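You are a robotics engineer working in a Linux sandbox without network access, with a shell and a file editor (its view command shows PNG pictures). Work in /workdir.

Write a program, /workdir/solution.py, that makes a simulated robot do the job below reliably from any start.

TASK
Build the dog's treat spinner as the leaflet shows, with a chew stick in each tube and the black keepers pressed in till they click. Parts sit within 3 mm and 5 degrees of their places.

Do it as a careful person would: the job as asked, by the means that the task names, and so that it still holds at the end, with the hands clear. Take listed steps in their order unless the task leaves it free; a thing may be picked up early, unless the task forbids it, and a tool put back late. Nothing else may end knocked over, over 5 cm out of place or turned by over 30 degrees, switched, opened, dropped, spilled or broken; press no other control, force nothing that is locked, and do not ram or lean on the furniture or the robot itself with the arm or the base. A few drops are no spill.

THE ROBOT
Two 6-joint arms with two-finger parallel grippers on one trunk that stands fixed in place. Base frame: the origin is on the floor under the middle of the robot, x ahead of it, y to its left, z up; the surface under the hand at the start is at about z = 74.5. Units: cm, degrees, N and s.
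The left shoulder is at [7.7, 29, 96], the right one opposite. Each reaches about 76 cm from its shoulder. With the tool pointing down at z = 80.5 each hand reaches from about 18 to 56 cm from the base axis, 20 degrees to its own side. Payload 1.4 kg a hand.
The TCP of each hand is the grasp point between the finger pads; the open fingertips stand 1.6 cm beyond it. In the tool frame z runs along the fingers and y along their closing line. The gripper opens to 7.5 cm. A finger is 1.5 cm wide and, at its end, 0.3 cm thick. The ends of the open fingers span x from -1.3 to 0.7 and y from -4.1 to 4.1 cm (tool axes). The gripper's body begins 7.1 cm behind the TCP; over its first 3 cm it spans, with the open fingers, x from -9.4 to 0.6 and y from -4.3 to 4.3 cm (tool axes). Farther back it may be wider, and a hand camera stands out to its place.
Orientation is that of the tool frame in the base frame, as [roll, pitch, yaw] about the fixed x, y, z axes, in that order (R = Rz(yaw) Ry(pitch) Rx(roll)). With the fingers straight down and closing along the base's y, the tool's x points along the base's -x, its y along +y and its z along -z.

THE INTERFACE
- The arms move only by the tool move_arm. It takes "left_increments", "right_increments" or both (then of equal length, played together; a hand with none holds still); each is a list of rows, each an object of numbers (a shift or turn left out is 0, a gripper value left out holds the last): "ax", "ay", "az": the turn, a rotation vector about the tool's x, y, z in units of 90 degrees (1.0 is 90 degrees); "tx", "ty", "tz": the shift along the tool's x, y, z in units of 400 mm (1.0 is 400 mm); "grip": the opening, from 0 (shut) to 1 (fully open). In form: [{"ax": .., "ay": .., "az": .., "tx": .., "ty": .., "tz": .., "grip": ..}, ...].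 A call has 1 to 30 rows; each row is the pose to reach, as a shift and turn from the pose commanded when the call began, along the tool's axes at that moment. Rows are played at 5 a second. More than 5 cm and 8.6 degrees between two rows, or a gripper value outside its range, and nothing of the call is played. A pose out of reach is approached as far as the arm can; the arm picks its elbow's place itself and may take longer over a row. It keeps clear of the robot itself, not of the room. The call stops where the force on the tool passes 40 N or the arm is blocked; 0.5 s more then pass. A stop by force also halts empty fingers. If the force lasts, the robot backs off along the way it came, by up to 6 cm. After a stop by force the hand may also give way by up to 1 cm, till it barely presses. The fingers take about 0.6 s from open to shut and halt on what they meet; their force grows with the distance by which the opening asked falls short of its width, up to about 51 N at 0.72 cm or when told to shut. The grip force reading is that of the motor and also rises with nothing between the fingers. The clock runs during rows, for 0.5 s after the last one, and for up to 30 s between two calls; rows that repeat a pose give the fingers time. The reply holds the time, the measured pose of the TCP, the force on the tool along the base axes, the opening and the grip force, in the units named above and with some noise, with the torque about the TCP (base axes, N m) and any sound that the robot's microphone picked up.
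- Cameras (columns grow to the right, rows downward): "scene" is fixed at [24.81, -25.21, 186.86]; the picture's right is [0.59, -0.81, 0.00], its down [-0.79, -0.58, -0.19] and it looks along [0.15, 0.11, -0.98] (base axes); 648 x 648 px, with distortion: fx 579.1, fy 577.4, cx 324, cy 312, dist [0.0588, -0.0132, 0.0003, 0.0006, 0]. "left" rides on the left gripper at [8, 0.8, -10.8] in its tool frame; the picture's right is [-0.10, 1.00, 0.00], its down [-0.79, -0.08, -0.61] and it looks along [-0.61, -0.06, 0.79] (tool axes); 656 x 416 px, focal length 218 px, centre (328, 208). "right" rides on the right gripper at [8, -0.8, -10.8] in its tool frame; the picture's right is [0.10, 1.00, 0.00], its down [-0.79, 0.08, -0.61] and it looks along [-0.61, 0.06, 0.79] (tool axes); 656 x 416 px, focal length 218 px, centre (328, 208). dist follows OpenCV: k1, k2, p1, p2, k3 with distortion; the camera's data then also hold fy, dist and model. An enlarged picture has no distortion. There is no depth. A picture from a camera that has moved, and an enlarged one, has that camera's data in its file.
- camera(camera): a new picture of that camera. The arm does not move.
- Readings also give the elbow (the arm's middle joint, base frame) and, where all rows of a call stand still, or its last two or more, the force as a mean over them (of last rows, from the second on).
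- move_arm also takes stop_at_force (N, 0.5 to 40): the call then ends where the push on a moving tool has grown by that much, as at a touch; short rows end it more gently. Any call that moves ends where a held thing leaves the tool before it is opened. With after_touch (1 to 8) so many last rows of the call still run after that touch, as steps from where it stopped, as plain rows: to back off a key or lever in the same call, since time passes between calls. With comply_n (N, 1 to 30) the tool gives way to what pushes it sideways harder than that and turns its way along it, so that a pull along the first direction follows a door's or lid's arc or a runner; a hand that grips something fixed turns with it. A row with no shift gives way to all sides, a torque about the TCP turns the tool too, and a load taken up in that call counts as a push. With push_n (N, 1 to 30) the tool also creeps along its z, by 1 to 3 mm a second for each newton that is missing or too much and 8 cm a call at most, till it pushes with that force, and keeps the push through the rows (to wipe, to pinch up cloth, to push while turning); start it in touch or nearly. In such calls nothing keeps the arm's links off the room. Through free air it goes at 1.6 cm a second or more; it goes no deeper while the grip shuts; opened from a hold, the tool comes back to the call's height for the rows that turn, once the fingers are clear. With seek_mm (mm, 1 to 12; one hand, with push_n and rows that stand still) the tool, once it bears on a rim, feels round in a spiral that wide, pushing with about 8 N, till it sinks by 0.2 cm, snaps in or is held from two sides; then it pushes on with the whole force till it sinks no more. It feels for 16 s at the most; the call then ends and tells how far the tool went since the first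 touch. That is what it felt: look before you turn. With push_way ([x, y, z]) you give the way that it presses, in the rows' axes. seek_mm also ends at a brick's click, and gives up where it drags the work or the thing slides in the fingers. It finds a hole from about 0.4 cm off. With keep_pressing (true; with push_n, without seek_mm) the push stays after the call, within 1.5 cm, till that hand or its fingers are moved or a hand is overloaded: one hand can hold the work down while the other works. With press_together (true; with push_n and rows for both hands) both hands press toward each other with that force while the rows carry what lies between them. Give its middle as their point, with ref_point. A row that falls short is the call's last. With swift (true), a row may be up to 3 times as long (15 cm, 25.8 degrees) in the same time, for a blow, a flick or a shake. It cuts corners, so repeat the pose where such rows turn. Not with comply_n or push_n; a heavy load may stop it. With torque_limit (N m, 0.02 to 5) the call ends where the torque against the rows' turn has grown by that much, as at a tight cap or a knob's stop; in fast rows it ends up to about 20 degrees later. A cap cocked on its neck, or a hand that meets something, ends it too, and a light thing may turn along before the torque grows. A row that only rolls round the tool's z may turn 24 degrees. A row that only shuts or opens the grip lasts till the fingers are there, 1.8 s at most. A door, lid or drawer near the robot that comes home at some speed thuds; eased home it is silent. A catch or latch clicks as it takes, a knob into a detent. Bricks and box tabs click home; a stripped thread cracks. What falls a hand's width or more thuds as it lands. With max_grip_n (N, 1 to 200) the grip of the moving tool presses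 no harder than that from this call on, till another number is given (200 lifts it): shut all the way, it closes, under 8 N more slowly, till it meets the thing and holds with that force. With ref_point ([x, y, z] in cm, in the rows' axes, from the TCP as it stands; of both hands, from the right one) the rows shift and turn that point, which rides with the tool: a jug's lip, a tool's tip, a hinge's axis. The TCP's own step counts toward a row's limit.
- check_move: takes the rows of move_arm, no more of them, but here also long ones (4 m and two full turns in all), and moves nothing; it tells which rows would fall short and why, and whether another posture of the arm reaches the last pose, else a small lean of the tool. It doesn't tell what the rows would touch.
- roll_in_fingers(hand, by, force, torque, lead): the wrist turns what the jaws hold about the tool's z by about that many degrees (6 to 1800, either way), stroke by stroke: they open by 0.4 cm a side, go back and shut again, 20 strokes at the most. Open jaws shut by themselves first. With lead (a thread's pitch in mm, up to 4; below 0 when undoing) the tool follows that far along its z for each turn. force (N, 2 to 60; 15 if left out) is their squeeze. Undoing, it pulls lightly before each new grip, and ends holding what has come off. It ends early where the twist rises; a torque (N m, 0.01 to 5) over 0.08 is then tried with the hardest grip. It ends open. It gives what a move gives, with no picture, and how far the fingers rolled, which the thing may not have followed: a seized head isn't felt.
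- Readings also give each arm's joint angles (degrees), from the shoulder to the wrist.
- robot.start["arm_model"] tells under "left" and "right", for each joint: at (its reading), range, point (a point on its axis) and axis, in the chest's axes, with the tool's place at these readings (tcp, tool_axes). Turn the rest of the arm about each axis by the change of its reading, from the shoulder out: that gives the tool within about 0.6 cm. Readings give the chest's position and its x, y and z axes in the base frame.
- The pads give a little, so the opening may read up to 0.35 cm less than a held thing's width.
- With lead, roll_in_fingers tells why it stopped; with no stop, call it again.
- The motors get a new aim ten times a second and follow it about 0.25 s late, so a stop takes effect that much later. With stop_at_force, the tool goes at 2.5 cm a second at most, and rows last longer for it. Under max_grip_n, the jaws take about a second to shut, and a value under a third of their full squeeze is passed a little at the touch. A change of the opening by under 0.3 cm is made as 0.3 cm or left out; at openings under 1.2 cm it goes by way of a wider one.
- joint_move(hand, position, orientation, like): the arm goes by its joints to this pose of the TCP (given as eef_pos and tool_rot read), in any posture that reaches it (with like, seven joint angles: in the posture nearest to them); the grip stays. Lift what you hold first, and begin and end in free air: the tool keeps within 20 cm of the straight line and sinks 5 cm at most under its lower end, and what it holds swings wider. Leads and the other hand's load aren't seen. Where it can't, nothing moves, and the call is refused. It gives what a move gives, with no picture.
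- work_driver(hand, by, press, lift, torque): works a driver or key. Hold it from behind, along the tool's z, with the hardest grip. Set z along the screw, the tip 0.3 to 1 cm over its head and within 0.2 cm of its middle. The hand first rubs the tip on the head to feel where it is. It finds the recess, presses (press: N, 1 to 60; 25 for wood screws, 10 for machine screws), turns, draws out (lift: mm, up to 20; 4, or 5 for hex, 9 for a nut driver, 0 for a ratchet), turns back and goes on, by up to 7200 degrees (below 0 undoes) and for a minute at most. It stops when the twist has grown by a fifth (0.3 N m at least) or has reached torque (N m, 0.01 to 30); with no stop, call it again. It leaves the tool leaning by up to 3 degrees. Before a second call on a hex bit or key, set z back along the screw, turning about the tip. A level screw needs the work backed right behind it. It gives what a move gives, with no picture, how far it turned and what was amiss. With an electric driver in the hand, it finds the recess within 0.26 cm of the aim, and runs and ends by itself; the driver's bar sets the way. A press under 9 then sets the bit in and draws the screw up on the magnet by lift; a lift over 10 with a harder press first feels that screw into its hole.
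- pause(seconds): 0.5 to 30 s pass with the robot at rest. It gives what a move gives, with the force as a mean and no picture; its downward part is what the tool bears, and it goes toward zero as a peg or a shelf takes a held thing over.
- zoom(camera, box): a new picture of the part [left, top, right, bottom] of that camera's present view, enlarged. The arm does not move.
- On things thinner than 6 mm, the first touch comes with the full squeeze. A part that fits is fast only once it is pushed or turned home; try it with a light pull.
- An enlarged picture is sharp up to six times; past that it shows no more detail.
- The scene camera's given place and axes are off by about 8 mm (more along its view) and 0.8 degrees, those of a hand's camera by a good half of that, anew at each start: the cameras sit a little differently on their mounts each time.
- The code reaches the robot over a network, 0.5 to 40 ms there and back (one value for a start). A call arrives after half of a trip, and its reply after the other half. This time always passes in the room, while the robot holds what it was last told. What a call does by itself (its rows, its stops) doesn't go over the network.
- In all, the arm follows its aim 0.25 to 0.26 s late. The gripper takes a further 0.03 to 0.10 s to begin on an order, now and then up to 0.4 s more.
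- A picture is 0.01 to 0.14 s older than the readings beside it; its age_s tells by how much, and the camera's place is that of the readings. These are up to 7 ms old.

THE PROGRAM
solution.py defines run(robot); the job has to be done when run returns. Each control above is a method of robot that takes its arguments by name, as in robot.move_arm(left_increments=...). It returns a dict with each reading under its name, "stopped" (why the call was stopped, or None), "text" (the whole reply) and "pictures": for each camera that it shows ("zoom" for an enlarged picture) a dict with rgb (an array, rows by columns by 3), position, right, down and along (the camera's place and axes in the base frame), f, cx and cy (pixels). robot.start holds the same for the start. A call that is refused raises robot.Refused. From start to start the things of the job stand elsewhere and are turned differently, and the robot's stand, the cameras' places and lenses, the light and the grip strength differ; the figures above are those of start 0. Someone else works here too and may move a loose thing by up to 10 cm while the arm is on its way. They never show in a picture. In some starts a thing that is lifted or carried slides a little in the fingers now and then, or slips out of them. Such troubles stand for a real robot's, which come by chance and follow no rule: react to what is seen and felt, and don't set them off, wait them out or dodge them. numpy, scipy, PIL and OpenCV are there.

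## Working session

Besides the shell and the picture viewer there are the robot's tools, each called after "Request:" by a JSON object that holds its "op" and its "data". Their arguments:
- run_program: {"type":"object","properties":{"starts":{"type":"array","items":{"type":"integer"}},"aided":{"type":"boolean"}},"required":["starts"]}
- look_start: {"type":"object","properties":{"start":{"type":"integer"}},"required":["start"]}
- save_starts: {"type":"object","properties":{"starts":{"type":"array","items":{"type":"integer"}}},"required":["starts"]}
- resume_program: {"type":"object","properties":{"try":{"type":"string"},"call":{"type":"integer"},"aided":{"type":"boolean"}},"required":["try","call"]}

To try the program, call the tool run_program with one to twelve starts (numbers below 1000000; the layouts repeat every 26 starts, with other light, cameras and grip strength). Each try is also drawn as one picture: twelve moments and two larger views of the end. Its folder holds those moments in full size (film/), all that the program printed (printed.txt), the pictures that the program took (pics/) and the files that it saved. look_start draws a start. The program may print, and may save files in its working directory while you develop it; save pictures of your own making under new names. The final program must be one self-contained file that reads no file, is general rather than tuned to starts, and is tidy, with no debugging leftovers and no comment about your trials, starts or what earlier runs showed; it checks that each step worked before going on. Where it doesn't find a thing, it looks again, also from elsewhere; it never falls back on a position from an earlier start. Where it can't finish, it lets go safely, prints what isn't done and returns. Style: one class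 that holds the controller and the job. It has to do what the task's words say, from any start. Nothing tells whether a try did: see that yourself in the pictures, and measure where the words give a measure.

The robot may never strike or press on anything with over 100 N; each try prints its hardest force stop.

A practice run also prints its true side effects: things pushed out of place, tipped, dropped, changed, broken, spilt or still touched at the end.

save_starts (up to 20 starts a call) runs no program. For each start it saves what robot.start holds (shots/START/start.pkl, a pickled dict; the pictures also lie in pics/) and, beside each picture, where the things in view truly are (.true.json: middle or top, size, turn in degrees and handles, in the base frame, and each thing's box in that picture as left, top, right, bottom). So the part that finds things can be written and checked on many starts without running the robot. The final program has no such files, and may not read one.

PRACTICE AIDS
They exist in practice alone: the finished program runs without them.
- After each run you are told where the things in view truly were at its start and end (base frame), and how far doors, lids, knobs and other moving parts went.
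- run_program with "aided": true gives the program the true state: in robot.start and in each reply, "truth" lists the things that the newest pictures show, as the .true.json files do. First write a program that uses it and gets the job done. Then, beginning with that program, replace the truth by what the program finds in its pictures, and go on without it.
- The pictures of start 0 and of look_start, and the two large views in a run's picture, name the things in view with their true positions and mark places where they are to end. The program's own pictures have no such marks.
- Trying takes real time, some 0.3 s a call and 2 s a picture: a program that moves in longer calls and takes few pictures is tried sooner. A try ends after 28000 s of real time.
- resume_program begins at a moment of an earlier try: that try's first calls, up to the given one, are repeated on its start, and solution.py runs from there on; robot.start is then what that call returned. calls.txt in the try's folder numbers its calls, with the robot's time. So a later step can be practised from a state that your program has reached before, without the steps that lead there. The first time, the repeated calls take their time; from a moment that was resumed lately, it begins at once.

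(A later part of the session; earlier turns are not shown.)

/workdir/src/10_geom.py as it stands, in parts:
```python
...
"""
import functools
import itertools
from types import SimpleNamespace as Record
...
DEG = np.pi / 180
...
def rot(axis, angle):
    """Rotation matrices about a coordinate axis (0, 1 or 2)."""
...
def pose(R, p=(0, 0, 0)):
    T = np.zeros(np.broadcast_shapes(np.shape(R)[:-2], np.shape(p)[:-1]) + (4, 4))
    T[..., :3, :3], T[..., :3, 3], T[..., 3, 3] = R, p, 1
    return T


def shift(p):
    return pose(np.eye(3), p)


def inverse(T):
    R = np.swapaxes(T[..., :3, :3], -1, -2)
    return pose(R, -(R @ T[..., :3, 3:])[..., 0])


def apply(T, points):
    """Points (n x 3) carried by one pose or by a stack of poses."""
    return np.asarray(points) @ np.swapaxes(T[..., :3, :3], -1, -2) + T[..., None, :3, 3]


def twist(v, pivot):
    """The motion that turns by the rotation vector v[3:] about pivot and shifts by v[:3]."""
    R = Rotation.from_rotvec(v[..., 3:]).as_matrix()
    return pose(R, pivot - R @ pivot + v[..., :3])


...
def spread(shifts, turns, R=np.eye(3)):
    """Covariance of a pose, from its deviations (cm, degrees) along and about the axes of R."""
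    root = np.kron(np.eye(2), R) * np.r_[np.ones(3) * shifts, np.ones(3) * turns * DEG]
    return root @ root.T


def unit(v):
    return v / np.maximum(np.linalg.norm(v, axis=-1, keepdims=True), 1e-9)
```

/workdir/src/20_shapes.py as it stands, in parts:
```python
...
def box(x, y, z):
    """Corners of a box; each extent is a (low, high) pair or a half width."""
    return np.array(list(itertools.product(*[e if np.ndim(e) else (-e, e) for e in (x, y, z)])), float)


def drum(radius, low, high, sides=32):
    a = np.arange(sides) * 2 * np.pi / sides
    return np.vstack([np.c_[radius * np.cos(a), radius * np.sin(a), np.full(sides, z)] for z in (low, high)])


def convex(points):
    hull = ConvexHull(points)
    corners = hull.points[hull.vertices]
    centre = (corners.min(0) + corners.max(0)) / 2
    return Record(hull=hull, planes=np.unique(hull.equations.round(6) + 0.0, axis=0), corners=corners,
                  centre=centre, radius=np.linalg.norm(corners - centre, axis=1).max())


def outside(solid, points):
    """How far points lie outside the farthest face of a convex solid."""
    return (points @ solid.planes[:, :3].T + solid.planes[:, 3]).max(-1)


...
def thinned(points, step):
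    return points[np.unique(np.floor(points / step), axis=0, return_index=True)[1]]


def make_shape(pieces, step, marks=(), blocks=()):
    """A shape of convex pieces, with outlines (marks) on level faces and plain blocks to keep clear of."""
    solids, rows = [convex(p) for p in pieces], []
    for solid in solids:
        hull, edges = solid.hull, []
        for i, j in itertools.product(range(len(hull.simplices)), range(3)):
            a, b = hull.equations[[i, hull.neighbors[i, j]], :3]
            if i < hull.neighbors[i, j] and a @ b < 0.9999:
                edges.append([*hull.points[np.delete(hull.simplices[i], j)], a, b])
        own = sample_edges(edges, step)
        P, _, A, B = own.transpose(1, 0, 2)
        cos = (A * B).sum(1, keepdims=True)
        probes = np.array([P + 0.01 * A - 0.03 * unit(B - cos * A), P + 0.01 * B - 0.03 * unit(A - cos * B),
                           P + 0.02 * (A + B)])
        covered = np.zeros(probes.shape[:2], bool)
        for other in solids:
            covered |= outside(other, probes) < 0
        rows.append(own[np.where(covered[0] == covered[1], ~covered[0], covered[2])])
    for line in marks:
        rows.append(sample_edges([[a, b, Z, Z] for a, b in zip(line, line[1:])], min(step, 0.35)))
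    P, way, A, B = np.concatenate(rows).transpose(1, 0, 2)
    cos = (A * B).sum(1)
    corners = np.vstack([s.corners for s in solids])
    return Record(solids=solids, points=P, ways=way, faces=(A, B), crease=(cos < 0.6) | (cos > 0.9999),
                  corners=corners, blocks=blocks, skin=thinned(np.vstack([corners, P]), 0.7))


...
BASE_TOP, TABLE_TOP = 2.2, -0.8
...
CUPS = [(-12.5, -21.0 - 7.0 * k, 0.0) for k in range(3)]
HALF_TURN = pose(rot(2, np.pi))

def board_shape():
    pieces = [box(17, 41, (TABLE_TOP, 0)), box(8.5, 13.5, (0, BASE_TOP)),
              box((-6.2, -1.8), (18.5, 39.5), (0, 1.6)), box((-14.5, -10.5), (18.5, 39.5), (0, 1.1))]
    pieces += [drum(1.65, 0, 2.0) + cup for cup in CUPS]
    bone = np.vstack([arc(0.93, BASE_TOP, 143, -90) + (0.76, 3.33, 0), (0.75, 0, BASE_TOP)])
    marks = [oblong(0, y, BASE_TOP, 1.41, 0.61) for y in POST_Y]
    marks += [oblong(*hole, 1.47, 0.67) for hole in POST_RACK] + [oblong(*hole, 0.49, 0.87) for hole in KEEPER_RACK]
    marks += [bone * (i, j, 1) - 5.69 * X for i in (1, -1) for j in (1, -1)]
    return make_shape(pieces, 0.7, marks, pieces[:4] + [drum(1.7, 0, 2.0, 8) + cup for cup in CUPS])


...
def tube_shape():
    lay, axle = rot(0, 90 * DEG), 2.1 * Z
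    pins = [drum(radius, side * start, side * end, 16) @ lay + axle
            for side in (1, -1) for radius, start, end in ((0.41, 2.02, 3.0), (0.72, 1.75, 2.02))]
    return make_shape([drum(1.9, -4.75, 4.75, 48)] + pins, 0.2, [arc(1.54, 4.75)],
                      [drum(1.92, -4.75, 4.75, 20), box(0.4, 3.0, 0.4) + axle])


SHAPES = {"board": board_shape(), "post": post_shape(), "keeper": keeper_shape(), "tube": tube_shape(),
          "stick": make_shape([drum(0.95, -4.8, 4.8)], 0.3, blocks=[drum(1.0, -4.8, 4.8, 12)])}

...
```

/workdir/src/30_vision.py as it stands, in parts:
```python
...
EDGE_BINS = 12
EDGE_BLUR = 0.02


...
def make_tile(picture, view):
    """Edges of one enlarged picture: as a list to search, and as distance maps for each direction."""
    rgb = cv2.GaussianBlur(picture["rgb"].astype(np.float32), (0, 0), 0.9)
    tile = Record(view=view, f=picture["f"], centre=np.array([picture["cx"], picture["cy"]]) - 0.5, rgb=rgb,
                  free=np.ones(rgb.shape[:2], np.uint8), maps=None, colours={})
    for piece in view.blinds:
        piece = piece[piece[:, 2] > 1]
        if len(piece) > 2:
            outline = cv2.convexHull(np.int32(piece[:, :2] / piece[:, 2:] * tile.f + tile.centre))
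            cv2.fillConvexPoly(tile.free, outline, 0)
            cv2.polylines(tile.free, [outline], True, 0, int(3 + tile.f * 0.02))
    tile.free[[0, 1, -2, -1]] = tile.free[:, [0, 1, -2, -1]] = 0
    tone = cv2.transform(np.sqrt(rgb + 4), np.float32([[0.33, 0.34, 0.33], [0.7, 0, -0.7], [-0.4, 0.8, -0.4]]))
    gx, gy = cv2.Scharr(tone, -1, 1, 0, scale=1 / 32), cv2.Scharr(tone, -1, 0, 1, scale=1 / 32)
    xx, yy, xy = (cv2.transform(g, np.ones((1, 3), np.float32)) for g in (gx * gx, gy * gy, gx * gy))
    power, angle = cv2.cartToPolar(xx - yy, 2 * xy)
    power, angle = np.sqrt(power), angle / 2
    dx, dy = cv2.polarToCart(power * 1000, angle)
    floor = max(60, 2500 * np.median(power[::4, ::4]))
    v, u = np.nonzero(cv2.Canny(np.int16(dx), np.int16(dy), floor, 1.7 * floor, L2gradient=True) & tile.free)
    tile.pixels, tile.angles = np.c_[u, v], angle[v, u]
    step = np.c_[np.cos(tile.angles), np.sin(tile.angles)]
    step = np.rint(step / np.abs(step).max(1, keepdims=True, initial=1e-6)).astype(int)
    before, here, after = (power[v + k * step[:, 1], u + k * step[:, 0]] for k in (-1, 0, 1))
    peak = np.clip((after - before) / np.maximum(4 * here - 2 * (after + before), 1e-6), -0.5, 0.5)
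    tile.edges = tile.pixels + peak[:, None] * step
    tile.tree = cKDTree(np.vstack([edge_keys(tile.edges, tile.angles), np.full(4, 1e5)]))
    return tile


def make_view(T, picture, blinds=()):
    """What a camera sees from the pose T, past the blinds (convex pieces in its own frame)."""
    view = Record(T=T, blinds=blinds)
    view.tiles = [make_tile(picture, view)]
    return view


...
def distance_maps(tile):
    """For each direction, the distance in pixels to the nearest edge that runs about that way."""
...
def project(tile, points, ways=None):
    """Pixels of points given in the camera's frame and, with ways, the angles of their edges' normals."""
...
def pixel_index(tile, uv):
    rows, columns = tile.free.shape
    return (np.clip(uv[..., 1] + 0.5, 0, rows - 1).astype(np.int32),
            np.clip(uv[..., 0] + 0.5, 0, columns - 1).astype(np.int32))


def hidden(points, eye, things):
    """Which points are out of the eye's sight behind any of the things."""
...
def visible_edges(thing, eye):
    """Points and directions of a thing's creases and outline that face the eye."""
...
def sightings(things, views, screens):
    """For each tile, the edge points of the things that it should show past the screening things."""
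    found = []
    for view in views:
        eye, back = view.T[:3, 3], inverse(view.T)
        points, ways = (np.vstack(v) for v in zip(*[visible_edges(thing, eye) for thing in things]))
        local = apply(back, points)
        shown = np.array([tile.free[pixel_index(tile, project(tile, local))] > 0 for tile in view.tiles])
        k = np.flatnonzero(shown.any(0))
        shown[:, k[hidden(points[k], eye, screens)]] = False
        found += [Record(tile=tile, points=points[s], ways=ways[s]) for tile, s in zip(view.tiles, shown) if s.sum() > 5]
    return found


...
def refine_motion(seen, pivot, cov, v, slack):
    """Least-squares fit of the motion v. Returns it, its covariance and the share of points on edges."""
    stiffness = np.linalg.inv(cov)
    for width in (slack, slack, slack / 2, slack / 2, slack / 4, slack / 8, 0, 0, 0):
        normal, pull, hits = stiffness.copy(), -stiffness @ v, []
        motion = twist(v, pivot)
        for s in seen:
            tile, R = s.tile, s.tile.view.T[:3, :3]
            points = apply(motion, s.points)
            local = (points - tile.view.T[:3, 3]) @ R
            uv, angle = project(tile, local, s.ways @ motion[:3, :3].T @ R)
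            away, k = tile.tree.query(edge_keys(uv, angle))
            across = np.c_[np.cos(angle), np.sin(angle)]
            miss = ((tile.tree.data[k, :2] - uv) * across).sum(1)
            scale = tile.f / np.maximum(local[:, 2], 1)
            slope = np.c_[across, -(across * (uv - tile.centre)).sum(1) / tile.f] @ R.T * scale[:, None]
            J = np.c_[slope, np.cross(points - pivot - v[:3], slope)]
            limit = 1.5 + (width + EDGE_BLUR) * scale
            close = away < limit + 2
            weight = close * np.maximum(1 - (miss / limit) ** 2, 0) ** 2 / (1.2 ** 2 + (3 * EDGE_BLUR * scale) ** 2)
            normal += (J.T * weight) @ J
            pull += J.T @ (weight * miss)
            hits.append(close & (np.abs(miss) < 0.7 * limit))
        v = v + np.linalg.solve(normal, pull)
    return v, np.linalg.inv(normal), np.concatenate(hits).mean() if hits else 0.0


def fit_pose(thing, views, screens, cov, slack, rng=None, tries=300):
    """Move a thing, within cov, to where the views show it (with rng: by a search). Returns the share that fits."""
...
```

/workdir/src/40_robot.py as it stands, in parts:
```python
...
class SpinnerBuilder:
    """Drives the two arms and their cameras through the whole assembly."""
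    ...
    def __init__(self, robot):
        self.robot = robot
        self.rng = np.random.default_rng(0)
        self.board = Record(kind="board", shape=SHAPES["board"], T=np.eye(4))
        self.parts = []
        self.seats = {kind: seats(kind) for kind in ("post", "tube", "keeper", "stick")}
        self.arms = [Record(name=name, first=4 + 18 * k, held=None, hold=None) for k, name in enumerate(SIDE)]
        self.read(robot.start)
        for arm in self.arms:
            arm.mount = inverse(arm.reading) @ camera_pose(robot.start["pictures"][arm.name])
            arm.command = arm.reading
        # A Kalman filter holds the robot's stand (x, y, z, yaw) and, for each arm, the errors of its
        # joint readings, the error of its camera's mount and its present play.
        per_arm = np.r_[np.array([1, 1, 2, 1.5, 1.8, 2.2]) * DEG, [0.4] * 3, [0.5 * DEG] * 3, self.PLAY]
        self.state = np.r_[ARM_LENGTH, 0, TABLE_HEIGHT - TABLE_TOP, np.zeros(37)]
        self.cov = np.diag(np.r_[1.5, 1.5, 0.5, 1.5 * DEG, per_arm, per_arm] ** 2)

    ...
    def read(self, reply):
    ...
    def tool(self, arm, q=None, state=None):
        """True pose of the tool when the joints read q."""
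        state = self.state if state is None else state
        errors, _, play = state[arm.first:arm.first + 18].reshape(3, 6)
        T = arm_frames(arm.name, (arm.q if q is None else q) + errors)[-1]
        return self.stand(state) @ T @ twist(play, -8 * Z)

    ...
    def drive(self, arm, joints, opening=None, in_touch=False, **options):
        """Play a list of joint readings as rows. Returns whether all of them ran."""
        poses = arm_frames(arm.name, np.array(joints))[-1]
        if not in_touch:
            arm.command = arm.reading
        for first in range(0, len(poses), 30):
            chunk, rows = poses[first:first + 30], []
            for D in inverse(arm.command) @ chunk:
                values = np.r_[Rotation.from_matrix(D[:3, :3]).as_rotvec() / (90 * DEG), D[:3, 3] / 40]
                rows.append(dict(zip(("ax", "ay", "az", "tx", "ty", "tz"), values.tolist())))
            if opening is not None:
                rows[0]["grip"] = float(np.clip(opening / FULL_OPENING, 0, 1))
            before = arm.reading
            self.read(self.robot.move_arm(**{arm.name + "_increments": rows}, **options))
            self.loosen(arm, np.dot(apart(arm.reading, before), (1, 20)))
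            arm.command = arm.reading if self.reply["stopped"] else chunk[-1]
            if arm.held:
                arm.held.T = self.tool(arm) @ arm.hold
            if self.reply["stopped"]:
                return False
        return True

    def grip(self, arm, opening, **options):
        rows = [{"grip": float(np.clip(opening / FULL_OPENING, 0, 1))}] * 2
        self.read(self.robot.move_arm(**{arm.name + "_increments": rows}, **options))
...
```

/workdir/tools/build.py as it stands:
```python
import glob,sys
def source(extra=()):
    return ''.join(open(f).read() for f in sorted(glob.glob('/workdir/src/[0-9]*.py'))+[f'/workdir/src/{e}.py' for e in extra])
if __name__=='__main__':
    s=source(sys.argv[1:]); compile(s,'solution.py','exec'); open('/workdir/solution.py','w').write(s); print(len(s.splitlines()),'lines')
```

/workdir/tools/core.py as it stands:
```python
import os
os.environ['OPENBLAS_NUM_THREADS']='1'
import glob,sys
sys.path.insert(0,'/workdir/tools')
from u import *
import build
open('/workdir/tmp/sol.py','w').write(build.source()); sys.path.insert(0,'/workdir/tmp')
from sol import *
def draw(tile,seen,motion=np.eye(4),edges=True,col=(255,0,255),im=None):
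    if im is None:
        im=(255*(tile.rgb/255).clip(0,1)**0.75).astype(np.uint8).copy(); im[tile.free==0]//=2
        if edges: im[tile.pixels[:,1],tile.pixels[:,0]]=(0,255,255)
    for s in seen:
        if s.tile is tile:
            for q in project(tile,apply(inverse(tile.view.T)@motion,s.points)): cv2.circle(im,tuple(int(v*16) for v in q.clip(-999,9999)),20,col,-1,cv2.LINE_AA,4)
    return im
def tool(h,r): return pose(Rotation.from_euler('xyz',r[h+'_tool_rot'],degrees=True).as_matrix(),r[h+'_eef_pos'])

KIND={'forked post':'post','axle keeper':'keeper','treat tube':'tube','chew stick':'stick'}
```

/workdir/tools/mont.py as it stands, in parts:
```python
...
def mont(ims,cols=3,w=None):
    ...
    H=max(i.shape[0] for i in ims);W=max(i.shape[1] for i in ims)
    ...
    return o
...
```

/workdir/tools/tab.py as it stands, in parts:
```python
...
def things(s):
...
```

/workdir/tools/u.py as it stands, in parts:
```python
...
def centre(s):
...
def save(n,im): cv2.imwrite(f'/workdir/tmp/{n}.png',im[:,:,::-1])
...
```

```bash
cd /workdir; python3 - <<'E'
s=open('/workdir/src/30_vision.py').read()
s=s.replace("EDGE_BLUR = 0.02\n","").replace("EDGE_BLUR","s.blur").replace("maps=None, colours={})","maps=None)")
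s=s.replace('''        found += [Record(tile=tile, points=points[s], ways=ways[s]) for tile, s in zip(view.tiles, shown) if s.sum() > 5]
''','''        found += [Record(tile=tile, points=points[s], ways=ways[s], blur=things[0].shape.blur)
                  for tile, s in zip(view.tiles, shown) if s.sum() > 5]
''')
open('/workdir/src/30_vision.py','w').write(s)
s=open('/workdir/src/20_shapes.py').read()
s=s.replace("marks=(), blocks=()):","marks=(), blocks=(), blur=0.02):").replace("corners=corners, blocks=blocks, skin=","corners=corners, blocks=blocks, blur=blur, core=core, skin=")
s=s.replace('''    corners = np.vstack([s.corners for s in solids])
''','''    corners = np.vstack([s.corners for s in solids])
    core = thinned(P - 0.45 * unit(A + B), 4 * step)
''')
s=s.replace("blocks=[drum(1.0, -4.8, 4.8, 12)])","blocks=[drum(1.0, -4.8, 4.8, 12)], blur=0.12)")
open('/workdir/src/20_shapes.py','w').write(s)
E
cat > src/35_spot.py <<'E'
# ---------------------------------------------------------------- spotting parts

# Ranges of warmth, greenness and brightness: logarithms of colours, taken against the board's mat.
COLOURS = {"wood": ((0.42, 0.04, -0.9), (1.2, 0.24, 2)), "black": ((0.1, -0.06, -4), (0.75, 0.08, 0.15)),
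           "brown": ((1.1, -0.14, -2), (2.3, 0.11, 0.1)), "red": ((0.5, -2, -2), (3, -0.16, 2)),
           "yellow": ((0.8, 0.3, -2), (4, 2, 2)), "blue": ((-3, -0.3, -2), (-0.3, 0.3, 2))}
KIT = {"post": ["wood"] * 4, "tube": ["red", "yellow", "blue"], "keeper": ["black"] * 4, "stick": ["brown"] * 3}
CELL = np.array([0.4, 0.4, 0.8])


def has_colour(rgb, mat, colour):
    tone = np.log((rgb + 8) / (mat + 8)) @ np.array([[1, 0, -1], [-0.5, 1, -0.5], [1 / 3] * 3]).T
    return ((tone > COLOURS[colour][0]) & (tone < COLOURS[colour][1])).all(-1)


def colours_at(points, view, screens):
    """The colours of those points that the view's wide picture shows."""
    tile = view.tiles[0]
    index = pixel_index(tile, project(tile, apply(inverse(view.T), points)))
    return tile.rgb[index][(tile.free[index] > 0) & ~hidden(points, view.T[:3, 3], screens)]


def colour_share(part, views, screens):
    """How much of a part shows its colour."""
    points, others = apply(part.T, part.shape.core), [thing for thing in screens if thing is not part]
    hits = np.concatenate([has_colour(colours_at(points, view, others), view.mat, part.colour) for view in views])
    return hits.sum() / max(len(hits), 1)


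def resting_turns(kind):
    """Orientations in which a loose part may be found."""
    def spun(step, end, *tilts):
        return [rot(2, yaw * DEG) @ rot(1, b * DEG) @ rot(0, a * DEG) for a, b in tilts for yaw in np.arange(0, end, step)]

    upright = spun(15, 180, (0, 0), (180, 0))
    if kind == "post":
        return upright + spun(7.5, 360, (66, 0), (78, 0), (90, 0), (102, 0), (114, 0), (0, 90))
    if kind == "keeper":
        return upright + spun(15, 360, (65, 0), (90, 0), (115, 0), (90, 25), (90, -25), (0, 30), (0, 90))
    lying = spun(7.5, 360, (0, 78), (0, 90), (0, 102))
    return upright + lying if kind == "tube" else upright[:1] + lying


def look_alikes(kind):
    """Turns of a part that leave its bulk where it is."""
    if kind == "post":
        return [twist(np.r_[0, 0, z, 0, np.pi, 0], np.zeros(3)) for z in (0, 1.6)] + [shift(1.6 * Z), shift(-1.6 * Z)]
    if kind == "keeper":
        return [twist(np.r_[0, 0, 0, a * DEG, 0, 0], 0.5 * Z) for a in range(45, 360, 45)]
    spins = [pose(rot(2, a * DEG) @ rot(1, b * DEG)) for a in range(0, 180, 20) for b in (0, 180)]
    return spins[1:] if kind == "tube" else []


def evidence(views, low, high, colours, known):
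    """A grid of cells over a region, holding what the views show there: level edges by direction, then colours."""
    cells = np.float32(np.stack(np.meshgrid(*map(np.arange, low, high, CELL), indexing="ij"), -1))
    points = cells.reshape(-1, 3)
    ways = rot(2, np.arange(EDGE_BINS) * np.pi / EDGE_BINS) @ X
    total, count = np.zeros((len(points), EDGE_BINS + len(colours)), np.float32), np.full(len(points), 0.3, np.float32)
    for view in views:
        local = apply(np.float32(inverse(view.T)), points)
        steep = np.flatnonzero(local @ view.T[2, :3] < -0.75 * np.linalg.norm(local, axis=1))
        for tile in view.tiles:
            v, u = pixel_index(tile, project(tile, local[steep]))
            shown = tile.free[v, u] > 0
            if not shown.any():
                continue
            k, weight = steep[shown], 0.3 if tile is view.tiles[0] else 1.0
            rows, columns = np.mgrid[1:tile.free.shape[0]:2, 1:tile.free.shape[1]:2][..., None]
            rays = np.stack(np.broadcast_arrays(columns - tile.centre[0], rows - tile.centre[1], tile.f), -1)
            angle = project(tile, np.float32(rays), np.float32(ways @ view.T[:3, :3]))[1]
            away = distance_maps(tile)[np.rint(angle * (EDGE_BINS / np.pi)).astype(int) % EDGE_BINS, rows, columns]
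            near = np.maximum(1 - away * np.median(local[k, 2]) / (0.6 * tile.f), 0)
            layers = np.dstack([near] + [has_colour(tile.rgb[1::2, 1::2], view.mat, colour) for colour in colours])
            total[k] += np.float32(weight * layers)[v[shown] // 2, u[shown] // 2]
            count[k] += weight
    total /= count[:, None]
    for thing in known:
        for block in thing.shape.blocks:
            solid = convex(apply(thing.T, block))
            k = np.flatnonzero(((points > solid.corners.min(0)) & (points < solid.corners.max(0))).all(1))
            total[k[outside(solid, points[k]) < -0.15], EDGE_BINS:] = -1
    return np.ascontiguousarray(np.int16(200 * total).reshape(cells.shape[:3] + (-1,)).transpose(3, 2, 0, 1))


def likely_poses(kind, edges, colour, low):
    """Poses at which a part's outline from above and its colour match the evidence, the best first."""
    turns, rim = resting_turns(kind), 17
    _, levels, nx, ny = edges.shape
    best, choice = np.zeros((2, nx - 2 * rim, ny - 2 * rim)), np.zeros((2, nx - 2 * rim, ny - 2 * rim, 2), int)
    for n, R in enumerate(turns):
        part = Record(shape=SHAPES[kind], T=pose(R))
        points, ways = visible_edges(part, 100 * Z)
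        keep = (np.abs(ways[:, 2]) < 0.7) & ~hidden(points, 100 * Z, [part])
        keep &= points[:, 2] > points[:, 2].max() - 6.5
        bins = np.rint(np.arctan2(ways[keep, 1], ways[keep, 0]) * EDGE_BINS / np.pi).astype(int) % EDGE_BINS
        core, heights = apply(part.T, part.shape.core), apply(part.T, part.shape.corners)[:, 2] / CELL[2]
        samples = [(edges[bins[k]], points[keep][k]) for k in np.linspace(0, len(bins) - 1, 42).astype(int)]
        samples += [(colour, core[k]) for k in np.linspace(0, len(core) - 1, 18).astype(int)]
        first = int(np.ceil(-heights.min()))
        last = min(first + 7, levels - int(np.ceil(heights.max())))
        score = np.zeros((last - first,) + best.shape[1:], np.int16)
        for layer, point in samples:
            i, j, k = np.rint(point / CELL).astype(int)
            score += layer[first + k:last + k, rim + i:nx - rim + i, rim + j:ny - rim + j]
        top, upright = score.max(0) / (200 * len(samples)), int(abs(R[2, 2]) > 0.8)
        better = top > best[upright]
        best[upright, better] = top[better]
        choice[upright, better] = np.c_[np.full(better.sum(), n), first + score[:, better].argmax(0)]
    while best.max() > 0.3:
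        at = upright, i, j = np.unravel_index(best.argmax(), best.shape)
        n, k = choice[at]
        yield best[at], pose(turns[n], low + CELL * (i + rim, j + rim, k))
        best[upright, max(i - 4, 0):i + 5, max(j - 4, 0):j + 5] = 0


def overlap(part, others):
    """How deep (cm) a part's core lies in the table or in other things."""
    core = apply(part.T, part.shape.core)
    depths = [-outside(solid, apply(inverse(other.T), core)).min() for other in others for solid in other.shape.solids]
    return max(depths + [TABLE_TOP - 1 - core[:, 2].min()])


E
cat > src/60_find.py <<'E'
    # ------------------------------------------------------------ finding parts

    def judge(self, part, views, cov, slack, search=True):
        """Fit a part to the views. Returns how well (0 to 1) its edges and its colour then agree with them."""
        screens = [self.board] + self.parts
        share = fit_pose(part, views, screens, cov, slack, self.rng if search else None)
        return share * min(0.3 + 0.8 * colour_share(part, views, screens), 1)

    def best_alike(self, part, views, merit):
        """Try the poses that look much like the part's present one, and keep the best."""
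        start = best = part.T
        for turn in look_alikes(part.kind):
            part.T = start @ turn
            other = self.judge(part, views, spread(0.3, 8), 0.4, False)
            if other > merit:
                best, merit = part.T, other
        part.T = best
        return self.judge(part, views, spread(0.3, 5), 0.2, False)

    def missing(self):
        """Kinds and colours of the parts whose places are not known."""
        wanted = collections.Counter((kind, colour) for kind in KIT for colour in KIT[kind])
        return wanted - collections.Counter((part.kind, part.colour) for part in self.parts)

    def spot_parts(self, views, low, high):
        """Add the missing parts that the views show between the corners low and high (x, y)."""
        low, high = np.r_[np.subtract(low, 7), -1.6], np.r_[np.add(high, 7), 16]
        wanted = list(self.missing())
        layers = evidence(views, low, high, [colour for _, colour in wanted], [self.board] + self.parts)
        for (kind, colour), layer in zip(wanted, layers[EDGE_BINS:]):
            doubtful, tried = [], 0
            for score, T in likely_poses(kind, layers[:EDGE_BINS], layer, low):
                part = Record(kind=kind, colour=colour, shape=SHAPES[kind], T=T, seat=None, failed=[])
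                if overlap(part, self.parts) > 0.3:
                    continue
                part.views = sorted(views, key=lambda view: np.linalg.norm(view.T[:3, 3] - T[:3, 3]))[:4]
                part.merit = self.judge(part, part.views, spread(0.4, (9, 9, 5)), 0.5)
                if part.merit > 0.35:
                    part.merit = self.best_alike(part, part.views, part.merit)
                self.note(kind, colour, round(score, 2), T[:3, 3].round(1), round(part.merit, 2), part.T[:3, 3].round(2), part.T[2, :3].round(2))
                if not self.accept(part, 0.7):
                    doubtful.append(part)
                if len(doubtful) > 12 or not self.missing()[kind, colour]:
                    break
            for part in sorted(doubtful, key=lambda part: -part.merit)[:6]:
                if self.missing()[kind, colour] and part.merit > 0.3:
                    part.merit = self.judge(part, part.views, spread(0.2, 4), 0.3)
                    self.accept(part, 0.48)

    def accept(self, part, least):
        if part.merit > least and overlap(part, [self.board] + self.parts) < 0.1:
            self.parts.append(part)
            return True
        return False

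    def note(self, *words):
        pass

E
python3 - <<'E'
s=open('/workdir/src/10_geom.py').read()
s=s.replace("import functools\n","import collections\nimport functools\n")
open('/workdir/src/10_geom.py','w').write(s)
s=open('/workdir/src/50_see.py').read()
s=s.replace('''        if arm.held:
            arm.held.T = self.tool(arm) @ arm.hold
        return view
''','''        if arm.held:
            arm.held.T = self.tool(arm) @ arm.hold
        mat = colours_at(MAT_POINTS, view, [self.board] + self.parts)
        if len(mat) > 150 and view.T[2, 3] > 25:
            arm.mat = np.median(mat, 0)
        view.mat = arm.mat
        return view
''')
open('/workdir/src/50_see.py','w').write(s)
s=open('/workdir/src/40_robot.py').read()
s=s.replace("held=None, hold=None)","held=None, hold=None, mat=np.full(3, 110.0))")
open('/workdir/src/40_robot.py','w').write(s)
s=open('/workdir/src/20_shapes.py').read()
s=s.replace("HALF_TURN =","MAT_POINTS = np.array(list(itertools.product(range(-16, 17, 2), range(-40, 41, 2), [0.05])))\nHALF_TURN =")
open('/workdir/src/20_shapes.py','w').write(s)
E
cat >> tools/core.py <<'E'
class Fake:
    def __init__(s,n): s.start=start(n%26)
def load_survey(run):
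    n=int(run.split('start')[1]); st,cov,V=pickle.load(open(f'/workdir/runs/{run}/survey.pkl','rb'))
    b=SpinnerBuilder(Fake(n)); b.state,b.cov=st,cov; views=[]
    for T,bl,pics in V:
        v=make_view(T,pics[0],bl); v.tiles+=[make_tile(p,v) for p in pics[1:]]; v.mat=np.median(colours_at(MAT_POINTS,v,[b.board]),0); views.append(v)
    return b,views,n%26
def truth(n):
    c=np.r_[centre(n),75.3]
    return [(KIND[t['name']],np.array(t['centre'])-c,t['tilt']) for t in things(n) if t['name'] in KIND]
E
cat > tmp/t3.py <<'E'
import sys,time; sys.path.insert(0,'tools')
from core import *
import cProfile,pstats
for run in sys.argv[1:]:
    b,views,n=load_survey(run); b.note=print; t=time.time()
    pr=cProfile.Profile(); pr.enable(); b.spot_parts(views[:9],(-24,-58),(18,56)); pr.disable(); print(time.time()-t,b.missing())
    T=truth(n)
    for p in b.parts:
        k,c,tl=min((t for t in T if t[0]==p.kind),key=lambda t:np.linalg.norm(t[1]-p.T[:3,3])); print(p.kind,'%.2f'%p.merit,p.T[:3,3]-c,tl,'%.1f'%(np.arccos(p.T[2,2])/DEG))
pstats.Stats(pr).sort_stats('cumtime').print_stats(8)
E
python3 tmp/t3.py 008_start0 008_start2 | cut -c1-150
```

```text
post wood 0.7 [ 0.6 29.   0.8] 0.92 [ 0.75 28.92  0.89] [-0.06  1.   -0.01]
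post wood 0.68 [ 3.  40.2  0.8] 0.88 [ 3.05 39.9   0.91] [ 0.    1.   -0.01]
post wood 0.68 [-16.6  27.4   1.6] 0.82 [-16.41  27.51   1.41] [ 0.    0.95 -0.3 ]
post wood 0.63 [ 3.4 16.6  7.2] 0.88 [ 3.41 16.3   6.15] [ 0. -0.  1.]
tube red 0.72 [ -5.8 -47.4   0.8] 0.8 [ -5.99 -47.33   1.06] [-0.92 -0.39  0.02]
tube yellow 0.66 [  3.  -22.6   4.8] 0.85 [  3.02 -22.76   4.77] [0. 0. 1.]
tube blue 0.67 [  2.2 -31.4   4. ] 0.87 [  2.01 -31.4    4.91] [ 0.   -0.01  1.  ]
keeper black 0.7 [-15.   13.    0.8] 0.86 [-15.12  12.8    0.99] [0.   1.   0.01]
keeper black 0.7 [ 6.6 20.2  0.8] 0.86 [ 6.77 19.73  0.97] [ 0.01 -1.   -0.02]
keeper black 0.67 [-12.6  20.6   2.4] 0.92 [-12.5   20.74   1.28] [-0.01 -0.01  1.  ]
keeper black 0.67 [-12.2  20.2   2.4] 0.88 [-12.47  20.62   1.28] [-0.03  0.19  0.98]
keeper black 0.64 [-18.2  42.6   0. ] 0.87 [-17.84  42.43   0.33] [0.16 0.92 0.36]
keeper black 0.51 [  4.2 -14.6   0.8] 0.54 [  5.15 -14.31  -0.36] [-0.33  0.67  0.67]
keeper black 0.51 [-3.8 17.4  0.8] 0.93 [-3.78 18.61  0.05] [-0.03 -0.83  0.55]
keeper black 0.5 [-12.2 -31.4   0.8] 0.27 [-12.09 -31.04   1.14] [-0.38  0.93  0.04]
keeper black 0.5 [-12.6  18.2   0. ] 0.64 [-12.51  19.79   0.56] [ 0.02 -0.98 -0.21]
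keeper black 0.5 [  4.6 -15.4   0.8] 0.3 [  4.43 -15.4    0.54] [ 0.05  0.94 -0.35]
keeper black 0.5 [-11.8  18.6   0. ] 0.95 [-12.51  19.61   0.2 ] [ 0.01 -0.29  0.96]
keeper black 0.49 [-12.2 -24.6   0. ] 0.31 [-12.25 -24.37  -0.21] [0.07 0.13 0.99]
keeper black 0.49 [-12.2 -24.2   1.6] 0.31 [-12.17 -23.93   1.17] [-0.37  0.93  0.05]
keeper black 0.49 [-12.2 -31.    0. ] 0.39 [-11.94 -31.84  -0.51] [-0.15  0.8   0.58]
keeper black 0.49 [-21.8   3.8   0. ] 0.33 [-21.78   4.08  -0.63] [-0.04  0.89 -0.46]
keeper black 0.49 [-24.2   3.4   0. ] 0.26 [-24.67   3.23  -0.34] [-0.63  0.05  0.77]
stick brown 0.77 [-12.6 -35.    4.8] 0.93 [-12.51 -35.09   4.9 ] [-0.01 -0.02  1.  ]
stick brown 0.76 [-12.6 -21.    4.8] 0.98 [-12.51 -21.05   4.85] [ 0.   -0.01  1.  ]
stick brown 0.68 [-12.6 -27.8   4.8] 0.97 [-12.49 -28.07   4.91] [-0.   -0.02  1.  ]
stick brown 0.58 [-21.  -50.6   0. ] 0.37 [-21.21 -50.67   0.01] [-1.   -0.02  0.08]
stick brown 0.58 [-21. -53.   0.] 0.36 [-21.29 -53.01  -0.2 ] [-0.77 -0.64 -0.04]
stick brown 0.57 [-20.6  48.2   0.8] 0.28 [-20.88  48.09   0.22] [-0.9   0.43  0.04]
stick brown 0.56 [-21.   39.8   0. ] 0.25 [-21.16  39.75  -0.07] [-1.   -0.02  0.09]
stick brown 0.56 [-20.6  51.    0.8] 0.29 [-20.91  51.27   0.23] [-0.95 -0.32 -0.03]
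stick brown 0.56 [-20.6  46.2   0.8] 0.31 [-20.85  46.62   0.27] [-0.98  0.21 -0.01]
stick brown 0.56 [-21.  -41.4   0. ] 0.37 [-21.29 -41.27  -0.26] [-1.    0.01  0.01]
stick brown 0.56 [-21.   41.8   0. ] 0.26 [-21.18  41.8   -0.02] [-0.99  0.03  0.1 ]
stick brown 0.55 [-21.  -48.2   0. ] 0.44 [-21.35 -48.42  -0.34] [-0.86 -0.5   0.  ]
stick brown 0.55 [-20.6 -55.4   0.8] 0.41 [-20.98 -55.25   0.42] [-1.   -0.05  0.04]
18.72836446762085 Counter({('stick', 'brown'): 3, ('keeper', 'black'): 1})
post 0.92 [ 0.05  0.02 -0.01] 90 90.3
post 0.88 [ 0.05 -0.    0.01] 90 90.3
post 0.82 [-0.01  0.01  0.01] 108 107.3
post 0.88 [ 0.01 -0.   -0.05] 0 0.1
tube 0.80 [ 0.01 -0.03 -0.04] 90 88.7
tube 0.85 [ 0.02 -0.06  0.07] 0 0.2
tube 0.87 [0.01 0.   0.21] 0 0.4
keeper 0.86 [-0.02 -0.    0.09] 90 89.6
keeper 0.86 [-0.03  0.03  0.07] 90 91.1
keeper 0.87 [-0.04  0.03 -0.07] 70 68.8
post wood 0.69 [ 3.8 38.6  1.6] 0.81 [ 3.89 38.91  1.  ] [-0.03  1.   -0.03]
post wood 0.68 [-5.  17.   0.8] 0.65 [-5.28 17.01  1.75] [ 0.3   0.96 -0.  ]
post wood 0.67 [-11.4  42.2   0.8] 0.83 [-11.66  42.13   0.62] [0.26 0.97 0.01]
post wood 0.67 [-20.2 -45.8   0.8] 0.62 [-21.57 -47.53  -1.02] [ 0.91 -0.39 -0.15]
post wood 0.65 [-4.2 24.6  2.4] 0.51 [-4.07 25.05  1.99] [ 0.32  0.95 -0.05]
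post wood 0.64 [-12.2  26.2   2.4] 0.8 [-12.56  26.25   0.25] [ 0.06  1.   -0.01]
post wood 0.63 [-4.2 32.2  2.4] 0.41 [-4.2  31.86  2.42] [0.07 1.   0.04]
post wood 0.62 [-16.2  35.8   1.6] 0.84 [-15.97  35.86   1.63] [-0.1   0.95 -0.29]
post wood 0.62 [-20.2 -43.8   0.8] 0.59 [-21.71 -45.44  -1.38] [ 0.84 -0.4   0.36]
post wood 0.61 [-4.2 22.6  2.4] 0.39 [-4.24 22.88  2.69] [ 0.06  1.   -0.04]
post wood 0.61 [-17.8 -44.6   5.6] 0.5 [-19.25 -46.54   5.79] [ 0.99 -0.09 -0.07]
post wood 0.6 [-4.2 26.6  2.4] 0.44 [-4.23 26.17  2.62] [ 0.06  1.   -0.03]
post wood 0.6 [-7.  17.   0.8] 0.48 [-5.01 16.78  0.41] [ 0.01  1.   -0.07]
post wood 0.6 [-4.2 29.8  2.4] 0.46 [-3.91 31.95  1.14] [-0.31  0.94  0.15]
post wood 0.6 [-21.8 -47.8   0. ] 0.46 [-22.19 -49.8    0.48] [0.32 0.95 0.05]
post wood 0.6 [-12.2  24.2   2.4] 0.26 [-12.54  24.64   0.17] [ 0.06  1.   -0.02]
tube red 0.63 [  3.8 -31.    4.8] 0.84 [  3.75 -31.29   5.02] [-0.01 -0.01  1.  ]
tube yellow 0.72 [ -6.6 -25.    4.8] 0.92 [ -6.62 -25.1    4.89] [0. 0. 1.]
tube blue 0.65 [ -5.  -39.    4.8] 0.75 [ -5.17 -39.01   4.87] [-0.01  0.01  1.  ]
keeper black 0.68 [ 5.8 25.   0.8] 0.79 [ 6.21 24.85  0.92] [ 0.02 -1.   -0.02]
keeper black 0.67 [-11.4  13.4   0.8] 0.75 [-11.42  13.35   0.87] [-0.01  1.   -0.  ]
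keeper black 0.64 [-17.4  32.2   0.8] 0.69 [-17.27  32.13   0.76] [ 0.23  0.94 -0.26]
keeper black 0.63 [-17.    7.8   0.8] 0.87 [-16.89   7.68   0.93] [-0.01  1.   -0.04]
keeper black 0.6 [-17.8  32.2   0. ] 0.69 [-17.27  32.13   0.77] [ 0.23  0.94 -0.25]
keeper black 0.52 [-11.8 -24.2   0. ] 0.47 [-12.23 -24.56  -0.38] [-0.33 -0.65  0.69]
keeper black 0.52 [ 4.6 24.6  3.2] 0.34 [ 4.53 24.32  2.96] [-0.49  0.87  0.04]
keeper black 0.51 [-23.4   5.4   4.8] 0.29 [-23.24   5.52   5.16] [-0.3   0.04  0.95]
keeper black 0.5 [-12.2 -24.6   0.8] 0.28 [-12.49 -23.27   0.26] [-0.44  0.88  0.15]
keeper black 0.5 [-21.8   6.6   0. ] 0.28 [-21.81   6.77  -0.43] [-0.16  0.91  0.38]
keeper black 0.49 [-21.    4.6   4. ] 0.26 [-20.87   4.51   4.56] [-0.6   0.19  0.78]
keeper black 0.48 [-21.4 -11.8   1.6] 0.22 [-21.49 -11.48   0.8 ] [0.15 0.95 0.26]
keeper black 0.48 [-21.8   8.6   0. ] 0.33 [-21.72   8.47  -0.12] [-0.04  0.99  0.16]
keeper black 0.48 [-16.6  30.2   0.8] 0.47 [-17.66  31.43   0.23] [-0.95 -0.22 -0.22]
keeper black 0.48 [-15.    7.    2.4] 0.25 [-15.19   7.23   2.18] [-0.98  0.17 -0.06]
keeper black 0.47 [-15.8  31.8   1.6] 0.28 [-15.83  31.47   1.21] [-0.52  0.25  0.82]
stick brown 0.75 [-12.6 -35.    4.8] 0.94 [-12.47 -35.05   4.88] [-0.   -0.02  1.  ]
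stick brown 0.71 [-12.6 -21.    4.8] 0.96 [-12.51 -21.06   4.9 ] [ 0.   -0.01  1.  ]
stick brown 0.67 [-12.6 -27.8   4.8] 0.96 [-12.51 -28.04   4.92] [-0.01 -0.01  1.  ]
stick brown 0.51 [-20.6 -47.8   0.8] 0.33 [-20.92 -47.82   0.57] [-0.99  0.17 -0.04]
stick brown 0.5 [-21. -29.   0.] 0.28 [-21.21 -29.08  -0.34] [-1.   -0.1   0.01]
stick brown 0.49 [-21.  -31.4   0. ] 0.24 [-21.2  -31.38  -0.25] [-0.98 -0.19 -0.06]
stick brown 0.48 [-12.2 -29.8   7.2] 0.48 [-11.75 -29.53   7.3 ] [-0.04  0.13  0.99]
stick brown 0.47 [-20.2 -45.    2.4] 0.3 [-20.37 -45.43   1.78] [-0.99 -0.17  0.01]
stick brown 0.47 [-21.  -33.8   0. ] 0.26 [-21.19 -34.11  -0.21] [-0.98 -0.17  0.01]
stick brown 0.46 [-21.   18.2   0. ] 0.28 [-21.22  18.29  -0.14] [-1.    0.01  0.01]
stick brown 0.46 [-22.6 -45.8   0.8] 0.35 [-22.78 -46.09   0.73] [-0.99 -0.1   0.04]
stick brown 0.45 [-20.6  14.2   0.8] 0.26 [-21.    14.31   0.43] [-1.   -0.02 -0.  ]
stick brown 0.45 [ -9.8 -21.8   8. ] 0.31 [-10.48 -21.45   8.22] [-0.14  0.05  0.99]
22.851134777069092 Counter({('stick', 'brown'): 2})
post 0.81 [-0.01  0.01  0.1 ] 90 91.9
post 0.83 [-0.06  0.03  0.02] 90 89.5
post 0.84 [ 0.03 -0.04  0.03] 107 106.9
post 0.64 [-0.08  0.01 -0.05] 90 90.0
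tube 0.84 [-0.05  0.01  0.32] 0 0.7
tube 0.92 [-0.02  0.    0.19] 0 0.0
tube 0.75 [ 0.03 -0.01  0.17] 0 0.5
keeper 0.79 [0.01 0.05 0.02] 90 91.3
keeper 0.75 [-0.02  0.05 -0.03] 90 90.3
keeper 0.87 [ 0.01 -0.02  0.03] 90 92.1
keeper 0.69 [ 0.03  0.03 -0.14] 108 104.9
stick 0.48 [ 0.76 -1.5   2.49] 0 8.1
         10993779 function calls (10993347 primitive calls) in 22.851 seconds

   Ordered by: cumulative time
   List reduced from 272 to 8 due to restriction <8>

   ncalls  tottime  percall  cumtime  percall filename:lineno(function)
        1    0.003    0.003   22.851   22.851 /workdir/tmp/sol.py:1032(spot_parts)
      251    0.003    0.000   16.792    0.067 /workdir/tmp/sol.py:1010(judge)
      251    0.021    0.000   15.871    0.063 /workdir/tmp/sol.py:577(fit_pose)
       30    0.001    0.000   11.555    0.385 /workdir/tmp/sol.py:1016(best_alike)
      502    5.570    0.011   10.654    0.021 /workdir/tmp/sol.py:550(refine_motion)
     4393    1.469    0.000    3.634    0.001 /workdir/tmp/sol.py:477(hidden)
       64    2.502    0.039    3.448    0.054 /workdir/tmp/sol.py:678(likely_poses)
      559    0.124    0.000    3.168    0.006 /workdir/tmp/sol.py:507(sightings)
```

```bash
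cd /workdir; python3 - <<'E'
s=open('/workdir/src/20_shapes.py').read()
s=s.replace("marks=(), blocks=(), blur=0.02):","marks=(), blocks=(), hollows=(), blur=0.02):").replace("corners=corners, blocks=blocks, blur=blur, core=core, skin=","corners=corners, blocks=blocks, hollows=[convex(h) for h in hollows], blur=blur, core=core,\n                  skin=")
s=s.replace('''    return make_shape(pieces, 0.7, marks, pieces[:4] + [drum(1.7, 0, 2.0, 8) + cup for cup in CUPS])''','''    hollows = [np.vstack([hole, hole * (1, 1, 0)]) for hole in marks[:12]] + [drum(1.1, 0, 2.0) + cup for cup in CUPS]
    return make_shape(pieces, 0.7, marks, pieces[:4] + [drum(1.7, 0, 2.0, 8) + cup for cup in CUPS], hollows)''')
s=s.replace("box(0.4, 3.0, 0.4) + axle])","box(0.4, 3.0, 0.4) + axle], [drum(1.55, -4.5, 4.75)])")
open('/workdir/src/20_shapes.py','w').write(s)
s=open('/workdir/src/35_spot.py').read()
s=s[:s.index("def overlap")]+'''def overlap(part, others):
    """How deep (cm) a part's core lies in the table or in other things."""
    core = apply(part.T, part.shape.core)
    depth = TABLE_TOP + 0.3 - core[:, 2].mean()
    for other in others:
        local = apply(inverse(other.T), core)
        for hollow in other.shape.hollows:
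            local = local[outside(hollow, local) > 0.1]
        depth = max([depth] + [-outside(solid, local).min(initial=1) for solid in other.shape.solids])
    return depth


'''
open('/workdir/src/35_spot.py','w').write(s)
s=open('/workdir/src/30_vision.py').read()
s=s.replace("np.concatenate(hits).mean() if hits else 0.0","sum(h.sum() for h in hits) / (sum(map(len, hits)) + 8)")
open('/workdir/src/30_vision.py','w').write(s)
s=open('/workdir/src/60_find.py').read()
s=s.replace("if part.merit > 0.35:","if part.merit > 0.42 and overlap(part, [self.board] + self.parts) < 0.5:")
open('/workdir/src/60_find.py','w').write(s)
E
cat >> tools/core.py <<'E'
def crops(b,p,views=None,size=220,zoomonly=False):
    out=[]
    for s in sightings([p],views or p.views,[b.board]+b.parts):
        if zoomonly and s.tile is s.tile.view.tiles[0]: continue
        uv=project(s.tile,apply(inverse(s.tile.view.T),s.points)); c=(uv.min(0)+uv.max(0))/2; r=np.ptp(uv,axis=0).max()*.7+4; k=size/2/r
        M=np.array([[k,0,size/2-k*c[0]],[0,k,size/2-k*c[1]]]); im=cv2.warpAffine(draw(s.tile,[],edges=False),M,(size,size))
        for q in (s.tile.edges@M[:,:2].T+M[:,2]).round().astype(int):
            if 0<=q.min() and q.max()<size: im[q[1],q[0]]=(0,255,255)
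        for q in uv@M[:,:2].T+M[:,2]: cv2.circle(im,tuple(int(v*16) for v in q),14,(255,0,255),-1,cv2.LINE_AA,4)
        out.append(im)
    return out
E
cat > tmp/t3.py <<'E'
import sys,time; sys.path.insert(0,'tools')
from core import *
ims=[]
for run in sys.argv[1:]:
    b,views,n=load_survey(run); t=time.time(); log=[]; b.note=lambda *a:log.append(a)
    b.spot_parts(views[:9],(-21,-58),(18,56)); print(run,'%.1f s'%(time.time()-t),dict(b.missing()),len(log))
    T=truth(n)
    for p in b.parts:
        k,c,tl=min((t for t in T if t[0]==p.kind),key=lambda t:np.linalg.norm(t[1]-p.T[:3,3]))
        if p.merit<0.72 or np.abs(p.T[:3,3]-c).max()>0.25 or abs(tl-np.arccos(p.T[2,2])/DEG)>4: print('  ',p.kind,'%.2f'%p.merit,p.T[:3,3],p.T[:3,3]-c,tl,'%.1f'%(np.arccos(p.T[2,2])/DEG)); ims+=(crops(b,p)+[np.zeros((9,9,3),np.uint8)]*7)[:7]
    print('   false',[(l[0],float(l[4]),l[5].round().tolist()) for l in log if l[4]>0.45 and min(np.linalg.norm(t[1]-l[5]) for t in T)>1.5])
if ims: save('a',mont(ims[:56],7))
E
python3 tmp/t3.py 008_start0 008_start2
```

```text
008_start0 12.2 s {} 14
   false []
008_start2 14.6 s {('keeper', 'black'): 1} 37
   post 0.64 [-5.28 17.01  1.75] [-0.08  0.01 -0.05] 90 90.0
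   tube 0.84 [  3.75 -31.29   5.02] [-0.05  0.01  0.32] 0 0.7
   keeper 0.69 [-17.27  32.13   0.79] [ 0.03  0.03 -0.11] 108 106.7
   false [('post', 0.61, [-22.0, -47.0, -1.0]), ('post', 0.81, [-13.0, 26.0, 0.0]), ('post', 0.46, [-4.0, 33.0, 2.0]), ('post', 0.59, [-22.0, -45.0, -1.0]), ('post', 0.54, [-4.0, 27.0, 2.0]), ('post', 0.68, [-21.0, -50.0, -0.0]), ('post', 0.73, [-13.0, 26.0, 0.0])]
```

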